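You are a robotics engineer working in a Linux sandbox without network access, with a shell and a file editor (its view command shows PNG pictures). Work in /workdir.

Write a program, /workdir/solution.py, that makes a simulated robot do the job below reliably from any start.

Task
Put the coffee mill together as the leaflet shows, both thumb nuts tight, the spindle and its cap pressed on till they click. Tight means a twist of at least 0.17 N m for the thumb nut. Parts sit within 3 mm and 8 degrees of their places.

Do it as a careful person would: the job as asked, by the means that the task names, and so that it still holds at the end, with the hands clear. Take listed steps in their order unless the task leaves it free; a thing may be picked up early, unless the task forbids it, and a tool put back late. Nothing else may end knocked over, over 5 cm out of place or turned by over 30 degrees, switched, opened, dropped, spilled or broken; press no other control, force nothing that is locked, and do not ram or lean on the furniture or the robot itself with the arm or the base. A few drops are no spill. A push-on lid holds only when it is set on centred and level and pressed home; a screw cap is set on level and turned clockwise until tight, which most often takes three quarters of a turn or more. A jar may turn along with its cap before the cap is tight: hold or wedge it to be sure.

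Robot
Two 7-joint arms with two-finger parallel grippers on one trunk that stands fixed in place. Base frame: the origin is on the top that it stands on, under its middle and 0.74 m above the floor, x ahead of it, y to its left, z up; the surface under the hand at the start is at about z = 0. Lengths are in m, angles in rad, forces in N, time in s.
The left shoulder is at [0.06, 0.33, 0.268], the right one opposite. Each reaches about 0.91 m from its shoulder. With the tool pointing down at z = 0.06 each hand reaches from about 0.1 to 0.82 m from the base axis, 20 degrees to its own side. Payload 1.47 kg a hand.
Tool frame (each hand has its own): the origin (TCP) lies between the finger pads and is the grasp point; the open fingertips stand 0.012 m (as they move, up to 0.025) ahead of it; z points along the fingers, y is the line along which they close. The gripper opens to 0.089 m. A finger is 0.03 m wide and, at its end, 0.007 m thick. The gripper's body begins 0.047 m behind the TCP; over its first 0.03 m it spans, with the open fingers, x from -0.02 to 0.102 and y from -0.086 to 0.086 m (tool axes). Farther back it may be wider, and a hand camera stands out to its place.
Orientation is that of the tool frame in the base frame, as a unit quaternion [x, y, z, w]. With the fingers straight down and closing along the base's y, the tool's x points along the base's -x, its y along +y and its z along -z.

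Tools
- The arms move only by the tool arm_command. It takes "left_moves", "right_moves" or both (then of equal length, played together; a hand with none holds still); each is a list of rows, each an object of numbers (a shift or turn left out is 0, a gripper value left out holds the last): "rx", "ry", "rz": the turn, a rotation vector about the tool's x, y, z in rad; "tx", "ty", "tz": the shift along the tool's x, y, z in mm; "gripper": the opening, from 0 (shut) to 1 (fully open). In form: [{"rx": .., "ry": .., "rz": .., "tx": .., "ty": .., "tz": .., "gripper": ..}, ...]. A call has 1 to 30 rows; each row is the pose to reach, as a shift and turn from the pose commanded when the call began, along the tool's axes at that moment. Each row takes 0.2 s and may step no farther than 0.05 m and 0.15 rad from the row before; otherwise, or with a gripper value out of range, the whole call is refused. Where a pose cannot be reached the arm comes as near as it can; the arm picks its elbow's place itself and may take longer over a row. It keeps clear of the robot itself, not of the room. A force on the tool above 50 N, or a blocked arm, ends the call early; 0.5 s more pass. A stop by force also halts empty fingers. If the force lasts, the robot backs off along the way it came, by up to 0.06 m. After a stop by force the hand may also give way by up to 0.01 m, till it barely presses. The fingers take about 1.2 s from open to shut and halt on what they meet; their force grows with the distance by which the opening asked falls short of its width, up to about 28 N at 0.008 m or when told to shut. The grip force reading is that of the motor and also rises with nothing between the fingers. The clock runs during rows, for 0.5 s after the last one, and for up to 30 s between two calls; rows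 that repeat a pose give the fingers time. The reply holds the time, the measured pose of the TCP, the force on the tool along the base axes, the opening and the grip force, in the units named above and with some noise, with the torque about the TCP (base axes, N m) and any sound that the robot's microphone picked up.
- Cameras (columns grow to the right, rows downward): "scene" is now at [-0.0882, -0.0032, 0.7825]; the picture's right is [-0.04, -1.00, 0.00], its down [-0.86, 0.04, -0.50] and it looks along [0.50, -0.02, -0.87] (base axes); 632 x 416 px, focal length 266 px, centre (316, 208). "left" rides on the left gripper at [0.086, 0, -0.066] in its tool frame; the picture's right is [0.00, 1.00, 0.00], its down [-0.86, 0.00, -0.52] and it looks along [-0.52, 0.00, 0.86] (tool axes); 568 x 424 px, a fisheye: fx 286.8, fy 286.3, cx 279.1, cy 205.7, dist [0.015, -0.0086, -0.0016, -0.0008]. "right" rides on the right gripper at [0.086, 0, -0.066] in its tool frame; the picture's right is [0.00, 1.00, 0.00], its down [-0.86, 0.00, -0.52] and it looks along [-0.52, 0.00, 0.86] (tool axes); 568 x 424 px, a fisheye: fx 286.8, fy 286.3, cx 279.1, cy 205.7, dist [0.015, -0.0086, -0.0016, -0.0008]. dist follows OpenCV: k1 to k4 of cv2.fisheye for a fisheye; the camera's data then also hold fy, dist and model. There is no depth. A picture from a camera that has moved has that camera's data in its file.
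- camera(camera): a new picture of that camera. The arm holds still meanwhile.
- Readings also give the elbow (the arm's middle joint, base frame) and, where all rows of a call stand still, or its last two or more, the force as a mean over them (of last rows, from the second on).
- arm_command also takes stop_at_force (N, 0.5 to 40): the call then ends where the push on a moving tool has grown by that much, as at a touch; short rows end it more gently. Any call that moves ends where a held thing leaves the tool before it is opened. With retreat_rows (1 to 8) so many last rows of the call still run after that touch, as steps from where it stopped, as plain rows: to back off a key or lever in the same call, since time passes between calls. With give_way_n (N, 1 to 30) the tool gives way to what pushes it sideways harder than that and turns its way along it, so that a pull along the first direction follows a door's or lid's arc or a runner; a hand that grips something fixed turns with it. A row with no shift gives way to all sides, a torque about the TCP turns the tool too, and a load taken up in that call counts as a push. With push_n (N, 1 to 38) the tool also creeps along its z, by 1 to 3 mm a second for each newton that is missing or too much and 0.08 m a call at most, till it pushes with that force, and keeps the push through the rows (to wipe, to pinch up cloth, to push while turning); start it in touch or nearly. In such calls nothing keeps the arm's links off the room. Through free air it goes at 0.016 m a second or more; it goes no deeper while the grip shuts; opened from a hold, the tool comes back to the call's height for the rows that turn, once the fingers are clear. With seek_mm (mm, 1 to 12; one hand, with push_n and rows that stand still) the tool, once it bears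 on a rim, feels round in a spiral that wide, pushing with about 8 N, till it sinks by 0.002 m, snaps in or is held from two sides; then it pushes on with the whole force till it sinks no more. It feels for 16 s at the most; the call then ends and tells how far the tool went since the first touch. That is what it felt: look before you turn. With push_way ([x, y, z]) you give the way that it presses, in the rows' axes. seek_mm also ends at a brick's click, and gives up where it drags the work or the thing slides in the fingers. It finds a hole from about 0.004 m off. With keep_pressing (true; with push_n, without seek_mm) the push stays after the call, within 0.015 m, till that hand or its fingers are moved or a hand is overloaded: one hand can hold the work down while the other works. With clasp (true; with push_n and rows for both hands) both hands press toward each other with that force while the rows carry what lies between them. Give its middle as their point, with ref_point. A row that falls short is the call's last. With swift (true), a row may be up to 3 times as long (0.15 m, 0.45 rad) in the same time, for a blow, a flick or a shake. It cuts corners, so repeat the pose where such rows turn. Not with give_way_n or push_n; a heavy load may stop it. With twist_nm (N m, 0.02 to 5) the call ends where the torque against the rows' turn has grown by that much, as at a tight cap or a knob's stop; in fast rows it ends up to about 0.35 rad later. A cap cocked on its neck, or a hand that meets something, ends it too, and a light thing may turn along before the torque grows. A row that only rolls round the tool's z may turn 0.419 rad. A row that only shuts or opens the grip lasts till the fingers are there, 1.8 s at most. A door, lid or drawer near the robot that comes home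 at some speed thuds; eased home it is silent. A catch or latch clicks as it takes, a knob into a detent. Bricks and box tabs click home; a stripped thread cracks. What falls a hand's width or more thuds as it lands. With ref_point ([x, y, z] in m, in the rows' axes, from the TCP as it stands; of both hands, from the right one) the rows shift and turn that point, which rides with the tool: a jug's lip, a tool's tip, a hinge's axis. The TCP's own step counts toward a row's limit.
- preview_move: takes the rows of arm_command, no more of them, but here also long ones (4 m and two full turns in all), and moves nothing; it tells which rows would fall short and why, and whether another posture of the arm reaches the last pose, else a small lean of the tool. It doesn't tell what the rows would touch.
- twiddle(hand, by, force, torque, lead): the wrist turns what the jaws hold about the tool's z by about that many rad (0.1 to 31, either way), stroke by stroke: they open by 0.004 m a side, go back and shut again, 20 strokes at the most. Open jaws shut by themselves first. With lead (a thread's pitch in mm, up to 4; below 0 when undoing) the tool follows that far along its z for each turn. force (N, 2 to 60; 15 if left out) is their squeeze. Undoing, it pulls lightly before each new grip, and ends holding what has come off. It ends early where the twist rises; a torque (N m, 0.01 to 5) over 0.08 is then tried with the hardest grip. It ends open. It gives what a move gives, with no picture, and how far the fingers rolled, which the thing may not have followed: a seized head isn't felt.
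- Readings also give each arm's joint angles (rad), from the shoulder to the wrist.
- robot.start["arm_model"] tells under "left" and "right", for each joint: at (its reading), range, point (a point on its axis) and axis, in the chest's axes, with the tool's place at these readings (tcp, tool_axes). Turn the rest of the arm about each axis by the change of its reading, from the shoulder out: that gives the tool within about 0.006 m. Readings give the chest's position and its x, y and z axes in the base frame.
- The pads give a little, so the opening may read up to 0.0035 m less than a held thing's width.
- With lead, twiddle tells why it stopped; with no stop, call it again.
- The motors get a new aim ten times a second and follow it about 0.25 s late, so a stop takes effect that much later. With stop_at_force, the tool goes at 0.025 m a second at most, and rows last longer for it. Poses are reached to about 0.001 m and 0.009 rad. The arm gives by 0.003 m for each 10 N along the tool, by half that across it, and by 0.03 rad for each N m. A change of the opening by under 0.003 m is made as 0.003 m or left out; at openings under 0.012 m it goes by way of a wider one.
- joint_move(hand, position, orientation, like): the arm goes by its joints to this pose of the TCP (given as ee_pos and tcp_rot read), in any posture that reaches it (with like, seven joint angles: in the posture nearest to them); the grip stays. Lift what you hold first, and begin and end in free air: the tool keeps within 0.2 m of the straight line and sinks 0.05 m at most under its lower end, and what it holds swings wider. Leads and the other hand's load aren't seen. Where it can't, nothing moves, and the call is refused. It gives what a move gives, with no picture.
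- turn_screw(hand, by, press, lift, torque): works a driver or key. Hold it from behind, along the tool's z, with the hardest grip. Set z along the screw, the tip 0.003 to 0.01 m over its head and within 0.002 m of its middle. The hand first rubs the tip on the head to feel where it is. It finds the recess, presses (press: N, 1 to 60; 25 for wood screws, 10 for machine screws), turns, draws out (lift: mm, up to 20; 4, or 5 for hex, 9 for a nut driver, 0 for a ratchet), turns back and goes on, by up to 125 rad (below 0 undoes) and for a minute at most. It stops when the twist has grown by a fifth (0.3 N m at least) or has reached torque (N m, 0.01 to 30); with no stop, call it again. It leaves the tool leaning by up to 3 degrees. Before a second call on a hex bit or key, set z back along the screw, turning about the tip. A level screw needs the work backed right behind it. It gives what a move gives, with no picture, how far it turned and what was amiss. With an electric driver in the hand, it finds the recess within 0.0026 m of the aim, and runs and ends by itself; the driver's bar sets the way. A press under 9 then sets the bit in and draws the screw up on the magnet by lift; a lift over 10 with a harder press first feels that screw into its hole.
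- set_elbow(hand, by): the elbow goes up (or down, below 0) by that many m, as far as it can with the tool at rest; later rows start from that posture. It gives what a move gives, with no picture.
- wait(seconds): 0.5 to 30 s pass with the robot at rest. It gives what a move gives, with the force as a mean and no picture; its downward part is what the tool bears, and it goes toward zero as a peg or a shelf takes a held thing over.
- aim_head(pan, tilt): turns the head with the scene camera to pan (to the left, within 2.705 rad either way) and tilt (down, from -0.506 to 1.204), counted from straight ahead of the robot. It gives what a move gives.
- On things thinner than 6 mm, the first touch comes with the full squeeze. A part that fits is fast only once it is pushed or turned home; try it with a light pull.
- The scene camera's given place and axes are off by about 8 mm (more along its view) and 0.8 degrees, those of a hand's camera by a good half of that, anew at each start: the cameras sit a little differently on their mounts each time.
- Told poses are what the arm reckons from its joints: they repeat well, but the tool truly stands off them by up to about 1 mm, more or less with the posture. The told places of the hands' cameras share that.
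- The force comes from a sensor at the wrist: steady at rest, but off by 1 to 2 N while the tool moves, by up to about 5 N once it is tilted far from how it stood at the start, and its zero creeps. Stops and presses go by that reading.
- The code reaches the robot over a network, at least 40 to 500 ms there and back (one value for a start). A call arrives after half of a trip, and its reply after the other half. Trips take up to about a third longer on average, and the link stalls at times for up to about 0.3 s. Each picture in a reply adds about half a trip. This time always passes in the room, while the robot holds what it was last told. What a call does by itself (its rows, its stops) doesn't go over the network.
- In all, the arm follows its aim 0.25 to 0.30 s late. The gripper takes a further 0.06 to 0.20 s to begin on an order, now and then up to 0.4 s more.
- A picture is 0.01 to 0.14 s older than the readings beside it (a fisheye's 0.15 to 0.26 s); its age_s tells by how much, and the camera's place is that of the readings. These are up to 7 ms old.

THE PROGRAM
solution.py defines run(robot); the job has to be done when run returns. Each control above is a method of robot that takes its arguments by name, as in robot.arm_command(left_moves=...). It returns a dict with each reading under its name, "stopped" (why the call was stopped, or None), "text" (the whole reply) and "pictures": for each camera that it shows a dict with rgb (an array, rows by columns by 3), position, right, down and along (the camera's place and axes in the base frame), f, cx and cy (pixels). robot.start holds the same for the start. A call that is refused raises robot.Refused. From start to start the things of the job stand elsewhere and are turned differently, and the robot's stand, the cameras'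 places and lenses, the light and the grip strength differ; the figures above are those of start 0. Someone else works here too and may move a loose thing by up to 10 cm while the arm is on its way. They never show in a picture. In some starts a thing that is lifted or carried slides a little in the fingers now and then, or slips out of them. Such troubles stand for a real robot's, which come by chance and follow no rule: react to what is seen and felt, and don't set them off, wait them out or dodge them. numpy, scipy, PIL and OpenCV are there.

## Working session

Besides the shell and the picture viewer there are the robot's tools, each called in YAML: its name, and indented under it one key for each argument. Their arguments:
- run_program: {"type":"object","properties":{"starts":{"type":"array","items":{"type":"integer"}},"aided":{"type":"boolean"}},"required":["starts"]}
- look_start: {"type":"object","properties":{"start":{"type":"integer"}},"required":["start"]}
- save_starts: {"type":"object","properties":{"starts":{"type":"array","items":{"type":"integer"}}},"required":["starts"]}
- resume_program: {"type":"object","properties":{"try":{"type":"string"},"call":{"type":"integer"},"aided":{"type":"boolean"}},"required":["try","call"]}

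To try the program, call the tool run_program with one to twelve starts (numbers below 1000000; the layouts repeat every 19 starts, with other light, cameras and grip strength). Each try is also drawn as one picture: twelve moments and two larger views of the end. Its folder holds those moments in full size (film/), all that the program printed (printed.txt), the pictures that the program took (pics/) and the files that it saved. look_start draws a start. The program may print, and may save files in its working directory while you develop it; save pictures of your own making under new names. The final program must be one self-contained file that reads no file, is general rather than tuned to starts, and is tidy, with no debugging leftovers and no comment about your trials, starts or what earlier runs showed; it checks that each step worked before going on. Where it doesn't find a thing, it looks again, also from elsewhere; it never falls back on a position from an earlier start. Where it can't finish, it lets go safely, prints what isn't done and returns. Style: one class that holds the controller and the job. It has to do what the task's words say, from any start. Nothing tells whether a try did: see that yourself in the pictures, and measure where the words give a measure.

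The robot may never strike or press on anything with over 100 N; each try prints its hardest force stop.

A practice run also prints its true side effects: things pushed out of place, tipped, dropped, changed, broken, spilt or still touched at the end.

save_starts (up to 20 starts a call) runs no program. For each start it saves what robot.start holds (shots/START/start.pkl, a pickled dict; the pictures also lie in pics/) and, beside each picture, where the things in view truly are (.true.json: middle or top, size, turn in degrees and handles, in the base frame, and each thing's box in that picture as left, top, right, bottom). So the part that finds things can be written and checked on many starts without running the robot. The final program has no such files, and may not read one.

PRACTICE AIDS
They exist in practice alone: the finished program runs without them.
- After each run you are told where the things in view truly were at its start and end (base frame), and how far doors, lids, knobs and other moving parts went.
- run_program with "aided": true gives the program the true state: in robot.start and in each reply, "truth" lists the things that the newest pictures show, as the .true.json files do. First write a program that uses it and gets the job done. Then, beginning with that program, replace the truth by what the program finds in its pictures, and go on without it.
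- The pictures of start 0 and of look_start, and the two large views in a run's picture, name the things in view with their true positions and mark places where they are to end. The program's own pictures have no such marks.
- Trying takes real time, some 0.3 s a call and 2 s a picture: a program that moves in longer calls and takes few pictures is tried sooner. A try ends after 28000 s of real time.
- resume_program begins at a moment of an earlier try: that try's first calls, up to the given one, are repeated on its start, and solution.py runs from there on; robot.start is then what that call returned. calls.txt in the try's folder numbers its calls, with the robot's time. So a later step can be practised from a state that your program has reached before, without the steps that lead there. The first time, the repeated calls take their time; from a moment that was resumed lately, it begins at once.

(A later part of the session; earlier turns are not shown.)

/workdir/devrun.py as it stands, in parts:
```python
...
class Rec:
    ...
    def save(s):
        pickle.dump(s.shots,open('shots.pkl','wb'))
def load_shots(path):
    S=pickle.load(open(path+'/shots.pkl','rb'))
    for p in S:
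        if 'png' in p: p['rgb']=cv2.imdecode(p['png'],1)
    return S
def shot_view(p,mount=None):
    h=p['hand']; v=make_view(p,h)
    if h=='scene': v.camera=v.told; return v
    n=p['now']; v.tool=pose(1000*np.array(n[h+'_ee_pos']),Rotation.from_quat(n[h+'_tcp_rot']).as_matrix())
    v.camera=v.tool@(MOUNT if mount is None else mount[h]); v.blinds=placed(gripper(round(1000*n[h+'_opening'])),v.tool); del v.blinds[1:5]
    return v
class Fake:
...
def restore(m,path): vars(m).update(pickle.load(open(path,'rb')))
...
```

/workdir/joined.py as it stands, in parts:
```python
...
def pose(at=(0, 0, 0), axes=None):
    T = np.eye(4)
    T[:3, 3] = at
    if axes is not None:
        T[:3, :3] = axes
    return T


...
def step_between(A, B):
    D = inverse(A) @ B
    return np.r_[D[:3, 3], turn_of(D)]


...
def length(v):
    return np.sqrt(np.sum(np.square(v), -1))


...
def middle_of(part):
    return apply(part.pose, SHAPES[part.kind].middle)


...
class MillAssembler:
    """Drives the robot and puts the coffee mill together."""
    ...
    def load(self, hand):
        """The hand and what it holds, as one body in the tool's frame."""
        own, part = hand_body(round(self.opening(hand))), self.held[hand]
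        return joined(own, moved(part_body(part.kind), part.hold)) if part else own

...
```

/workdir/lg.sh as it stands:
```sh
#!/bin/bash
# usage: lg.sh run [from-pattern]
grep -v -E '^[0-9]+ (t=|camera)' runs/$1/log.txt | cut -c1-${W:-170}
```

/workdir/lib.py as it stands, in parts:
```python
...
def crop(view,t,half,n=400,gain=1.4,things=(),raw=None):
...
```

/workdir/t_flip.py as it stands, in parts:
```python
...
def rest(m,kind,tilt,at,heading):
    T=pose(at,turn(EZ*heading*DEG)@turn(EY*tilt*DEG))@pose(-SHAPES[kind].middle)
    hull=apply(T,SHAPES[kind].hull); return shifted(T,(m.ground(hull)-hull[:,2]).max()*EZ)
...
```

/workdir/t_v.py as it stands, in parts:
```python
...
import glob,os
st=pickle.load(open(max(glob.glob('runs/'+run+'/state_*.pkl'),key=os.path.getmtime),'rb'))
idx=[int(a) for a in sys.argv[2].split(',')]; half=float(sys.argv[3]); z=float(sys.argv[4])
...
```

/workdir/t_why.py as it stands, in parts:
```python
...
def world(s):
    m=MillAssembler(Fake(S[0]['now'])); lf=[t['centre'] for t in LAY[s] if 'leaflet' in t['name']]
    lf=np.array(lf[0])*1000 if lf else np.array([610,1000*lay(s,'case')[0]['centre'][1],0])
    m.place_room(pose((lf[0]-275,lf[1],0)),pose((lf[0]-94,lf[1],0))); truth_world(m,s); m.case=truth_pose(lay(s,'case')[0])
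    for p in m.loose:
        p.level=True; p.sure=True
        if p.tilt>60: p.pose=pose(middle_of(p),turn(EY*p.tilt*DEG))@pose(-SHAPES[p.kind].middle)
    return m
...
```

```bash
cd /workdir; for s in 3 5 6 7; do echo "== $s"; ./lg.sh 023_start$s | grep -v -E 'checkpoint' | sed -n '/TEST DROP of the spindle/,$p' | cut -c1-150 | awk '{k=$0; sub(/ [0-9.]+$/,"",k)} seen[k]++<2' | head -48; done
```

```text
== 3
TROUBLE spindle: TEST DROP of the spindle 224.1
  known [('nut', 0.99, 13), ('cone', 0.72, 25), ('spring', 0.62, 0), ('spindle', 0.72, 91)] missing []
  inspected [('spindle', 0.92, 90), ('spindle', -0.07, 0), ('spindle', 0.92, 90)]
    TRUE spindle [0.399, 0.199, 0.012] tilt 90 | believed [[397.4, 198.9, 12.6]]
spindle | spindle spindle left -90 76.0 4.7
  located spindle [ 0.36 -0.08  0.01] 1.06 0.92
  grasp off [-0.14  0.29  0.47] opening 8.0 8
    TRUE hold spindle [-0.7  -0.65  0.39] tilt 90 89.7 
REFUSED joint_move it found no way there; nothing moved
    TRUE hold spindle [-2.89  1.15  1.44] tilt 179 0.0 SLID
  case [-0.62 -0.2  -0.35] 0.48
  in hand [-0.28 -0.45 -0.28 -0.68 -0.  ] [ 0.8  -0.44 -2.25  0.42  0.  ] -0.02 -0.01
  poke [0. 0.] [0.87 0.15] 13.3 [ 0.61 -0.18 -0.  ] False
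  poke [-0.6  0. ] [-0.22 -0.1 ] 14.1 [ 0.3   0.01 -0.4 ] False
  poke [-1.4  0. ] [-1.82 -0.16] 14.8 [-0.2   0.09  0.2 ] False
  poke [ 0.6 -0.8] [ 1.1  -0.64] 12.9 [ 0.37  0.71 -0.6 ] False
  poke [-0.2  0.8] [0.16 0.42] 14.2 [ 1.11 -0.26 -0.1 ] False
  poke [-0.6 -0.8] [ 0.09 -0.48] 13.7 [ 0.71 -0.27 -0.  ] False
  poke [-1.   0.8] [-0.96  0.88] 14.9 [0.09 0.2  0.5 ] False
  poke [1.8 0.2] [1.86 0.49] 13.3 [-0.29 -0.31 -0.4 ] False
  poke [-1.  -0.8] [-0.59 -0.81] 15.1 [ 0.  -0.1  0.5] False
  poke [0.8 1.2] [0.94 0.85] 4.1 [-0.01  0.2   0.6 ] False
  poke [1.04 0.85] [ 1.58 -0.03] 4.1 [0.3  0.01 1.9 ] False
  poke [1.56 0.47] [1.07 0.25] 4.1 [-0.1 -0.   1. ] False
  poke [1.26 0.36] [1.17 0.26] 4.1 [-0.31  0.19  0.9 ] False
  pressed 18 True [ 0.7 -2.6  1.4]
  seated [-0.18 -0.21  0.06 -0.14  0.  ] 0.61 119
  inspected [('cone', 0.34, 28), ('cone', 0.37, 6), ('cone', 0.76, 20)]
    TRUE cone [0.399, 0.108, 0.016] tilt 20 | believed [[398.7, 108.2, 15.9]]
cone | cone cone left 14 20.900000000000002 2.0
  located cone [ 0.23 -0.35 -0.  ] 0.89 0.76
  grasp off [-0.21 -0.73  0.85] opening 18.9 18.4
    TRUE hold cone [ 0.18  0.95 -0.18] tilt 20 19.1 
TROUBLE cone: TEST DROP of the cone 384.8
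  known [('nut', 0.99, 13), ('spring', 0.62, 0), ('cone', 0.6, 104)] missing []
  inspected [('cone', 0.68, 103), ('cone', 0.37, 0), ('cone', 0.68, 103)]
    TRUE cone [0.392, 0.098, 0.012] tilt 105 | believed [[390.9, 97.9, 10.6]]
TROUBLE cone: no grip was found for the cone 417.4
  inspected [('cone', 0.7, 103), ('cone', 0.35, 0), ('cone', 0.7, 104)]
    TRUE cone [0.392, 0.098, 0.012] tilt 105 | believed [[391.2, 98.1, 11.0]]
TROUBLE cone: no grip was found for the cone 467.9
  inspected [('cone', 0.7, 104), ('cone', 0.35, 0), ('cone', 0.7, 104)]
    TRUE cone [0.392, 0.098, 0.012] tilt 105 | believed [[391.2, 97.9, 11.0]]
  inspected [('cone', 0.67, 103), ('cone', 0.42, 0), ('cone', 0.67, 103)]
    TRUE cone [0.392, 0.098, 0.012] tilt 105 | believed [[391.0, 97.9, 11.0]]
  inspected [('cone', 0.7, 103), ('cone', 0.37, 0), ('cone', 0.65, 101)]
    TRUE cone [0.392, 0.098, 0.012] tilt 105 | believed [[391.3, 98.1, 11.3]]
  inspected [('cone', 0.68, 104), ('cone', 0.33, 0), ('cone', 0.68, 104)]
== 5
== 6
TROUBLE spindle: TEST DROP of the spindle 235.0
  known [('nut', 0.76, 51), ('spindle', 0.56, 92)] missing ['grip']
  inspected [('spindle', 0.78, 90), ('spindle', 0.22, 0), ('spindle', 0.79, 90)]
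    TRUE spindle [0.506, 0.136, 0.004] tilt 90 | believed [[505.7, 136.0, 2.1]]
TROUBLE spindle: no grip was found for the spindle 264.5
  inspected [('spindle', 0.8, 90), ('spindle', 0.25, 0), ('spindle', 0.8, 90)]
    TRUE spindle [0.506, 0.136, 0.004] tilt 90 | believed [[505.7, 135.8, 2.1]]
TROUBLE spindle: no grip was found for the spindle 309.1
  inspected [('spindle', 0.8, 90), ('spindle', 0.37, 0), ('spindle', 0.81, 90)]
    TRUE spindle [0.506, 0.136, 0.004] tilt 90 | believed [[506.1, 135.8, 2.4]]
  inspected [('spindle', 0.74, 89), ('spindle', 0.31, 0), ('spindle', 0.75, 90)]
    TRUE spindle [0.506, 0.136, 0.004] tilt 90 | believed [[505.8, 136.0, 1.7]]
  inspected [('spindle', 0.79, 89), ('spindle', 0.4, 0), ('spindle', 0.8, 89)]
    TRUE spindle [0.506, 0.136, 0.004] tilt 90 | believed [[506.0, 135.6, 2.3]]
  inspected [('spindle', 0.76, 89), ('spindle', 0.2, 0), ('spindle', 0.78, 89)]
    TRUE spindle [0.506, 0.136, 0.004] tilt 90 | believed [[506.0, 135.4, 2.5]]
  inspected [('spindle', 0.76, 89), ('spindle', 0.23, 0), ('spindle', 0.77, 89)]
    TRUE spindle [0.506, 0.136, 0.004] tilt 90 | believed [[506.2, 135.8, 2.1]]
  inspected [('spindle', 0.8, 90), ('spindle', 0.29, 0), ('spindle', 0.81, 90)]
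    TRUE spindle [0.506, 0.136, 0.004] tilt 90 | believed [[505.9, 135.8, 2.3]]
  inspected [('spindle', 0.76, 90), ('spindle', 0.24, 0), ('spindle', 0.77, 90)]
    TRUE spindle [0.506, 0.136, 0.004] tilt 90 | believed [[505.8, 135.7, 1.7]]
  inspected [('spindle', 0.84, 90), ('spindle', 0.38, 0), ('spindle', 0.85, 90)]
    TRUE spindle [0.506, 0.136, 0.004] tilt 90 | believed [[506.1, 135.9, 2.8]]
Not done: spindle, cone, ring, spring, washer, hopper, bridge, first nut, second nut, collar, crank, cap, grip
== 7
TROUBLE spindle: TEST DROP of the spindle 216.7
  known [('crank', 0.81, 9), ('nut', 1.02, 44), ('spindle', 0.9, 90)] missing []
  inspected [('spindle', 0.85, 90), ('spindle', 0.3, 0), ('spindle', 0.85, 90)]
    TRUE spindle [0.503, 0.216, 0.004] tilt 90 | believed [[502.0, 216.0, 2.2]]
TROUBLE spindle: no grip was found for the spindle 245.0
  inspected [('spindle', 0.72, 90), ('spindle', 0.4, 0), ('spindle', 0.74, 86)]
    TRUE spindle [0.503, 0.216, 0.004] tilt 90 | believed [[503.1, 217.1, 3.1]]
TROUBLE spindle: no grip was found for the spindle 294.0
  inspected [('spindle', 0.75, 86), ('spindle', 0.32, 0), ('spindle', 0.78, 89)]
    TRUE spindle [0.503, 0.216, 0.004] tilt 90 | believed [[502.1, 215.3, 1.0]]
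  inspected [('spindle', 0.74, 89), ('spindle', 0.43, 0), ('spindle', 0.83, 86)]
    TRUE spindle [0.503, 0.216, 0.004] tilt 90 | believed [[503.0, 217.1, 3.8]]
  inspected [('spindle', 0.78, 89), ('spindle', 0.42, 0), ('spindle', 0.81, 90)]
    TRUE spindle [0.503, 0.216, 0.004] tilt 90 | believed [[502.1, 215.9, 1.0]]
  inspected [('spindle', 0.81, 90), ('spindle', 0.44, 0), ('spindle', 0.82, 90)]
    TRUE spindle [0.503, 0.216, 0.004] tilt 90 | believed [[501.6, 215.8, 1.5]]
  inspected [('spindle', 0.82, 90), ('spindle', 0.16, 0), ('spindle', 0.83, 90)]
    TRUE spindle [0.503, 0.216, 0.004] tilt 90 | believed [[502.0, 215.9, 1.2]]
  inspected [('spindle', 0.77, 90), ('spindle', 0.42, 0), ('spindle', 0.78, 90)]
    TRUE spindle [0.503, 0.216, 0.004] tilt 90 | believed [[501.8, 215.4, 0.3]]
  inspected [('spindle', 0.83, 90), ('spindle', 0.46, 0), ('spindle', 0.84, 90)]
    TRUE spindle [0.503, 0.216, 0.004] tilt 90 | believed [[501.6, 215.9, 1.7]]
  inspected [('spindle', 0.79, 90), ('spindle', 0.43, 0), ('spindle', 0.8, 90)]
    TRUE spindle [0.503, 0.216, 0.004] tilt 90 | believed [[502.1, 215.4, 1.1]]
Not done: spindle, cone, ring, spring, washer, hopper, bridge, first nut, second nut, collar, crank, cap, grip
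```

```bash
cd /workdir && ./lg.sh 023_start5 | grep -v checkpoint | sed -n '/pushed/,$p' | head -14; for s in 3 5 6 7; do cp runs/023_start$s/state_*.pkl /tmp/ 2>/dev/null; done; cat > t_oa.py <<'E'
from t_flip import *
import glob
ims=[]
def last_state(run,name,at,tilt,h):
    S=load_shots('runs/'+run); m=MillAssembler(Fake(S[-1]['now'])); restore(m,f'runs/{run}/state_{name}.pkl')
    part=[p for p in m.loose if p.kind==name][0]
    if at is not None: part.pose=rest(m,name,tilt,np.array(at,float),h); part.level=False
    return m,part,S
for run,name,at,tilt,h in (('023_start3','cone',[392,98,0],104,0),('023_start5','spindle',None,0,0),('023_start6','spindle',[506,136,0],90,90),('023_start7','spindle',[503,216,0],90,90)):
    m,part,S=last_state(run,name,at,tilt,h)
    c=middle_of(part); p=[p for p in S if p['tag']==name and p['hand']!='scene'][-1]; v=shot_view(p,p['ctx']['mount'])
    ims.append(crop(v,c,110,n=480))
save('v/a.png',ims,4)
E
python t_oa.py
```

```text
  pushed -0.8 [0.  0.3 0. ]
spindle | spindle spindle left 0 81.5 0.4
  located spindle [-2.17 -6.04  0.  ] 0.71 0.49
TROUBLE spindle: the spindle is no longer where it was 226.4
  known [('hopper', 0.85, 12), ('collar', 0.74, 0)] missing ['spindle']
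  known [('hopper', 0.85, 12), ('collar', 0.74, 0), ('spindle', 0.56, 91)] missing []
  inspected [('spindle', 0.47, 84), ('spindle', 0.26, 0), ('spindle', 0.56, 90)]
    TRUE spindle [0.443, 0.056, 0.063] tilt 0 | believed [[495.4, -312.5, 3.5]]
TROUBLE spindle: no grip was found for the spindle 315.5
  inspected [('spindle', 0.54, 90), ('spindle', 0.24, 0), ('spindle', 0.0, 90)]
    TRUE spindle [0.443, 0.056, 0.063] tilt 0 | believed [[495.6, -314.1, 4.0]]
TROUBLE spindle: no grip was found for the spindle 363.7
  inspected [('spindle', 0.54, 90), ('spindle', 0.25, 0), ('spindle', 0.0, 90)]
    TRUE spindle [0.443, 0.056, 0.063] tilt 0 | believed [[495.6, -314.4, 3.8]]
```

View /workdir/v/a.png

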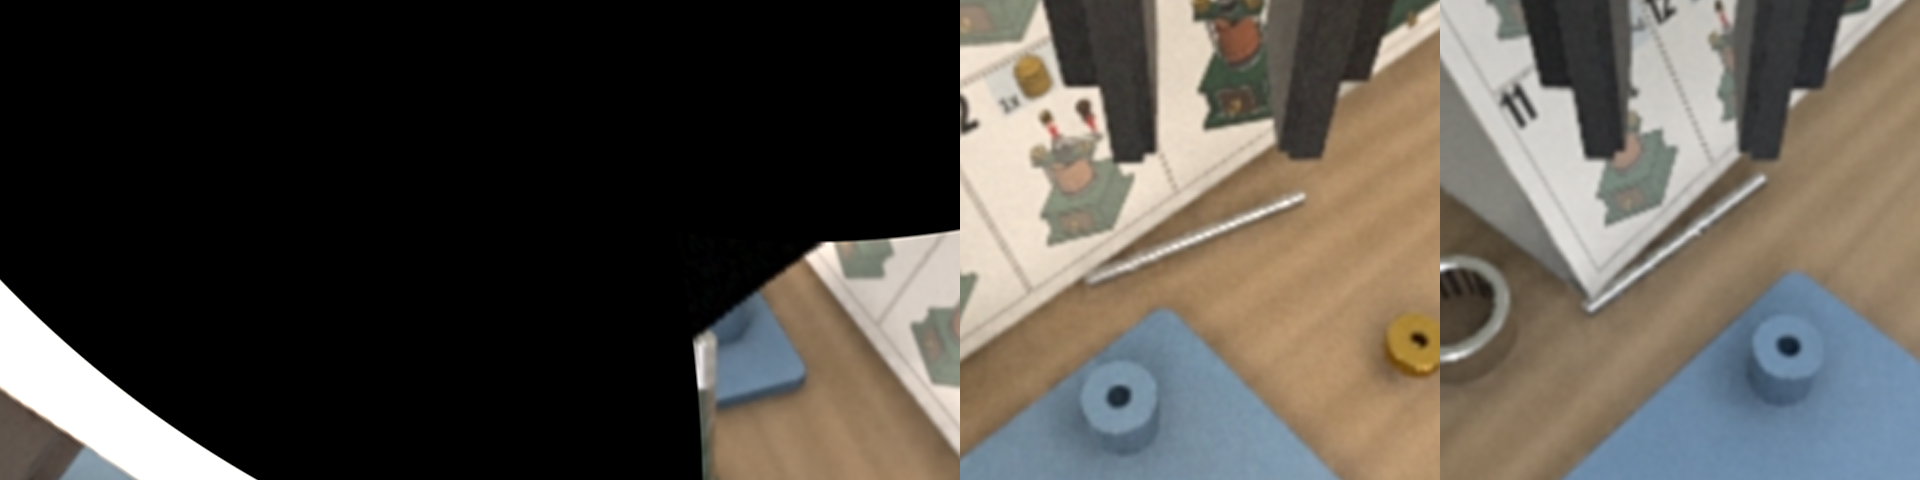

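```bash
cd /workdir && cat > t_oa.py <<'E'
from t_why import *
import glob
for run in sorted(glob.glob('runs/02[1-3]_start*')):
    s=int(run.split('start')[1]); st=pickle.load(open(run+'/state_spindle.pkl','rb')); w=world(s%19)
    out=[]
    for B in st['boards']:
        T=min(w.boards,key=lambda T:length((T-B)[:3,3])); d=step_between(T,B); out.append((d[:2].round(1).tolist(),round(d[5]/DEG,1)))
    sp=[(p.kind,(p.pose[:2,3]-[q for q in w.loose if q.kind==p.kind][0].pose[:2,3]).round(1).tolist(),round(p.score,2)) for p in st['loose'] if p.kind in('spindle','washer','bridge')]
    print(run[5:],out,sp)
E
python t_oa.py | sed 's/np.float64//g'; grep -h located runs/02[1-3]_start*/log.txt | sed -E 's/[][]//g' | awk '{d=sqrt($3*$3+$4*$4); if(d>2.5||$6<0.55) print}'; grep -h inspected runs/02[12]_start*/log.txt | cut -c1-110 | sort | uniq | head -50
```

```text
021_start4 [([0.4, -1.0], (-0.2)), ([0.2, -1.0], (-0.1))] [('bridge', [-1.3, -0.6], 0.99), ('spindle', [-1.1, -0.3], 0.59), ('washer', [-0.4, -0.3], 0.98)]
021_start9 [([-0.6, -0.2], (-0.0)), ([0.2, 0.1], (-0.1))] [('spindle', [-0.5, 0.2], 0.61), ('washer', [-0.3, 0.9], 1.06), ('bridge', [-0.5, -0.4], 0.99)]
022_start1 [([0.0, -0.2], (0.0)), ([0.5, -0.5], (0.3))] [('bridge', [-0.5, -0.9], 1.01), ('spindle', [0.3, -0.4], 0.62), ('washer', [0.5, -1.1], 0.91)]
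022_start10 [([-0.2, -0.4], (-0.3)), ([-0.6, -0.7], (-0.4))] [('spindle', [-0.5, -0.6], 0.54), ('washer', [0.4, -0.7], 1.1), ('bridge', [-0.2, 0.2], 0.94)]
022_start11 [([-0.3, 0.7], (-0.0)), ([-0.5, -0.2], (0.2))] [('bridge', [0.8, -0.0], 0.94), ('spindle', [0.1, 0.4], 0.47), ('washer', [0.1, 0.2], 1.1)]
022_start12 [([-1.2, 0.4], (-0.1)), ([-0.8, -0.1], (0.0))] [('bridge', [0.4, 1.0], 1.01), ('spindle', [-0.1, 0.8], 0.61), ('washer', [-0.1, 0.3], 1.0)]
022_start15 [([0.3, -0.2], (0.1)), ([-0.3, -1.6], (0.2))] [('spindle', [-0.3, -0.9], 0.58), ('washer', [-0.2, -0.1], 1.06), ('bridge', [-1.2, 0.1], 0.99)]
022_start17 [([-0.0, -0.1], (-0.0)), ([-0.4, -0.3], (-0.1))] [('bridge', [-0.4, -0.3], 0.99), ('spindle', [-0.4, 0.2], 0.53), ('washer', [-0.1, 0.2], 1.01)]
022_start18 [([-1.1, 0.2], (0.0)), ([0.1, 1.1], (-0.2))] []
022_start2 [([-0.2, 0.5], (0.3)), ([-0.5, -0.2], (-0.2))] [('spindle', [0.0, 0.3], 0.39), ('washer', [0.0, -0.1], 1.07), ('bridge', [-0.4, -0.5], 0.95)]
023_start3 [([0.2, -1.1], (0.0)), ([-0.7, -0.4], (-0.2))] [('spindle', [-0.6, 0.0], 0.57), ('washer', [-1.3, -0.8], 0.87), ('bridge', [-0.2, 0.6], 0.84)]
023_start5 [([-0.1, -0.8], (0.1)), ([-0.9, 0.3], (-0.2))] [('bridge', [-0.7, -0.0], 0.91), ('spindle', [-0.8, 0.1], 0.49), ('washer', [0.8, 0.0], 1.1)]
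023_start6 [([0.1, -0.2], (-0.1)), ([0.1, -0.2], (-0.2))] [('spindle', [-0.2, 0.1], 0.46), ('washer', [-0.2, -0.3], 0.93), ('bridge', [0.0, -0.8], 1.02)]
023_start7 [([-0.7, 0.8], (0.0)), ([-1.0, -0.8], (0.2))] [('bridge', [-0.8, 0.4], 0.98), ('spindle', [-0.6, 0.5], 0.65), ('washer', [-1.1, 0.4], 1.01)]
  located ring  2.63 -6.02  0.   0.1 0.93
  located cap  0.11 -2.82  0.   0.85 0.92
  located spindle -0.25  0.08  0.   0.54 0.58
  located spindle -0.69  0.67 -0.   0.52 0.51
  located crank -5.76  5.56 -0.   0.09 0.9
  located cone -0.36  0.24  0.58 0.43 0.48
  located spindle -2.17 -6.04  0.   0.71 0.49
  located spindle 0.08 0.03 0.   0.54 0.46
  inspected [('cap', 0.72, 0), ('cap', 0.81, 0), ('cap', 0.9, 179)]
  inspected [('cap', 0.9, 179), ('cap', 0.71, 0), ('cap', 0.9, 179)]
  inspected [('cap', 0.91, 178), ('cap', 0.78, 0), ('cap', 0.91, 178)]
  inspected [('cap', 0.91, 179), ('cap', 0.74, 0), ('cap', 0.91, 179)]
  inspected [('cap', 0.91, 179), ('cap', 0.76, 0), ('cap', 0.9, 179)]
  inspected [('cap', 0.92, 178), ('cap', 0.72, 0), ('cap', 0.91, 179)]
  inspected [('cap', 0.93, 179), ('cap', 0.76, 0), ('cap', 0.93, 179)]
  inspected [('collar', 0.9, 28), ('collar', 0.58, 10), ('collar', 0.9, 28)]
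  inspected [('collar', 0.92, 24), ('collar', 0.81, 17), ('collar', 0.93, 24)]
  inspected [('collar', 1.05, 0), ('collar', 1.05, 0), ('collar', 1.07, 0)]
  inspected [('cone', 0.01, 0), ('cone', 0.02, 0), ('cone', -0.05, 54)]
  inspected [('cone', 0.01, 0), ('cone', 0.02, 0), ('cone', 0.06, 87)]
  inspected [('cone', 0.81, 0), ('cone', 0.81, 0), ('cone', 0.28, 22)]
  inspected [('cone', 0.81, 26), ('cone', 0.5, 6), ('cone', 0.81, 26)]
  inspected [('crank', 0.82, 12), ('crank', 0.61, 8), ('crank', 0.24, 175)]
  inspected [('crank', 0.86, 0), ('crank', 0.86, 0), ('crank', 0.5, 85)]
  inspected [('crank', 0.87, 9), ('crank', 0.87, 9), ('crank', 0.17, 175)]
  inspected [('crank', 0.89, 7), ('crank', 0.89, 7), ('crank', 0.38, 103)]
  inspected [('crank', 0.9, 6), ('crank', 0.9, 6), ('crank', 0.47, 73)]
  inspected [('drawer', 0.72, 12), ('drawer', 0.72, 12), ('drawer', 0.72, 12)]
  inspected [('drawer', 0.75, 0), ('drawer', 0.75, 0), ('drawer', 0.75, 0)]
  inspected [('drawer', 0.81, 0), ('drawer', 0.81, 0), ('drawer', 0.81, 0)]
  inspected [('drawer', 0.81, 6), ('drawer', 0.81, 6), ('drawer', 0.81, 6)]
  inspected [('drawer', 0.81, 7), ('drawer', 0.81, 7), ('drawer', 0.81, 7)]
  inspected [('drawer', 0.87, 0), ('drawer', 0.87, 0), ('drawer', 0.87, 0)]
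  inspected [('grip', 0.2, 84), ('grip', 0.18, 0), ('grip', 0.28, 98)]
  inspected [('grip', 0.28, 0), ('grip', 0.3, 0), ('grip', 0.81, 82)]
  inspected [('grip', 0.63, 82), ('grip', -0.15, 3), ('grip', 0.63, 82)]
  inspected [('grip', 0.81, 0), ('grip', 0.81, 0), ('grip', 0.79, 0)]
  inspected [('grip', 0.81, 83), ('grip', 0.24, 0), ('grip', 0.81, 83)]
  inspected [('grip', 0.89, 180), ('grip', 0.47, 0), ('grip', 0.89, 180)]
  inspected [('grip', 0.9, 0), ('grip', 0.9, 0), ('grip', 0.38, 40)]
  inspected [('grip', 0.92, 0), ('grip', 0.93, 0), ('grip', 0.92, 0)]
  inspected [('grip', 0.92, 0), ('grip', 0.93, 0), ('grip', 0.93, 0)]
  inspected [('grip', 0.93, 0), ('grip', 0.93, 0), ('grip', 0.49, 28)]
  inspected [('hopper', 0.82, 11), ('hopper', 0.55, 4), ('hopper', 0.82, 11)]
  inspected [('hopper', 0.83, 10), ('hopper', 0.58, 4), ('hopper', 0.83, 11)]
  inspected [('hopper', 0.84, 0), ('hopper', 0.85, 0), ('hopper', 0.85, 0)]
  inspected [('hopper', 0.84, 9), ('hopper', 0.68, 5), ('hopper', 0.84, 9)]
  inspected [('hopper', 0.92, 0), ('hopper', 0.92, 0), ('hopper', 0.93, 0)]
  inspected [('nut', 0.01, 0), ('nut', 0.04, 0), ('nut', 0.02, 86)]
  inspected [('ring', 0.54, 11), ('ring', 0.56, 4), ('ring', 0.83, 19)]
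  inspected [('ring', 0.79, 0), ('ring', 0.79, 0), ('ring', 0.79, 0)]
  inspected [('spring', 0.78, 0), ('spring', 0.78, 0), ('spring', 0.52, 92)]
  inspected [('spring', 0.82, 0), ('spring', 0.82, 0), ('spring', 0.46, 89)]
  inspected [('spring', 0.91, 0), ('spring', 0.91, 0), ('spring', 0.57, 20)]
```

```bash
cd /workdir && cat src/d_zcolour.py | sed -n 1,64p; sed -n '/^def agreement/,/^def best_match/p' src/d_vision.py
```

```text
# ---------------------------------------------------------------- colours

# Each stuff's brightness, redness and blueness against the table's wood, and how widely they stray.
COLOURS = {"table": ((0, 0, 0), (0.16, 0.04, 0.06)), "shade": ((-0.3, 0, 0), (0.12, 0.03, 0.05)),
           "blue": ((-0.1, -0.47, 0.55), (0.3, 0.09, 0.11)),
           "green": ((-0.5, -0.5, 0.0), (0.35, 0.13, 0.12)), "brass": ((0, 0.04, -0.6), (0.55, 0.1, 0.22)),
           "dark": ((-0.8, -0.15, 0.2), (0.35, 0.09, 0.11)), "steel": ((0, -0.18, 0.22), (0.55, 0.06, 0.08)),
           "brown": ((-0.6, 0.07, 0.0), (0.3, 0.08, 0.12)), "copper": ((-0.8, 0.5, -0.4), (0.6, 0.2, 0.25)),
           "wood": ((-0.35, 0.1, -0.17), (0.55, 0.05, 0.09))}


def tints(rgb):
    tone = np.log(rgb + 6)
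    return np.stack([tone.mean(-1), tone[..., 0] - tone[..., 1], tone[..., 2] - tone[..., 1]], -1)


def likeness(view, stuff):
    """For each pixel, the odds that it shows this stuff rather than the table or a board."""
    if stuff not in view.fields:
        tint = tints(view.rgb) - view.wood

        def density(name):
            mean, spread = np.float32(COLOURS[name])
            return (1 + np.square((tint - mean) / spread) @ np.float32([0.2] * 3)) ** -4 / spread.prod()

        own, rivals = density(stuff), [name for name in ("table", "shade", "blue") if name != stuff]
        view.fields[stuff] = own / (own + 6 + sum(map(density, rivals)))
    return view.fields[stuff]


@lru_cache(None)
def innards(kind):
    """Points inside a thing, away from its edges, by stuff."""
    points = {}
    for solid in SHAPES[kind].solids:
        drawn = apply(solid.frame, np.random.default_rng(0).uniform(-1, 1, (int(20 + solid.half.prod() ** 0.5), 3))
                      * solid.half)
        points.setdefault(solid.stuff, []).append(drawn[depth_in(solid, drawn) > 0.7])
    return {stuff: np.random.default_rng(0).permutation(np.concatenate(p))[:40] for stuff, p in points.items()}


def colour_match(view, kind, T, shifts):
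    """How much of a thing, for each shift of its pose, shows its own colours."""
    return np.mean([sample(likeness(view, stuff), project_shifted(view, apply(T, points), shifts)).mean(1)
                    for stuff, points in innards(kind).items()], 0)


def rating(views, kind, T, shifts=np.zeros((1, 3)), blur=0.0):
    """How well a part at a pose suits the views in edges and colour, for each shift of the pose."""
    return sum(agreement(v, SHAPES[kind], T, shifts, blur) + 0.3 * colour_match(v, kind, T, shifts)
               for v in views) / len(views)


def attitudes(kind, tilts):
    """Turns of a part that tip its z by each of the tilts, toward all sides."""
    found = []
    for tilt in tilts:
        if not SHAPES[kind].round:
            headings = range(0, 180 if kind == "bridge" else 360, 8)
            found += [turn(EZ * a * DEG) @ turn(EX * tilt * DEG) for a in headings]
        else:
            count = int(1 + min(length(SHAPES[kind].hull).max(), 60) * 0.8 * abs(np.sin(tilt * DEG)))
            found += [turn(EZ * a * 2 * np.pi / count) @ turn(EY * tilt * DEG) for a in range(count)]
    return found
def agreement(view, thing, T, shifts, blur=0.0):
    """How well the thing's edges lie along those in the view, for each shift of its pose."""
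    trace = traces(view, thing, T)
    if len(trace.points) < 8:
        return np.zeros(len(shifts))
    blur = round(2 * blur) / 2
    if blur not in view.fields:
        view.fields[blur] = cv2.GaussianBlur(view.fields[0], (0, 0), blur)
    x, y = trace.normals.T
    found = sample(view.fields[blur], project_shifted(view, trace.points, shifts))
    return (found[..., 0] @ (x * x - y * y) + found[..., 1] @ (2 * x * y)) / len(x)


def best_match(views, thing, poses, shifts, blur):
```

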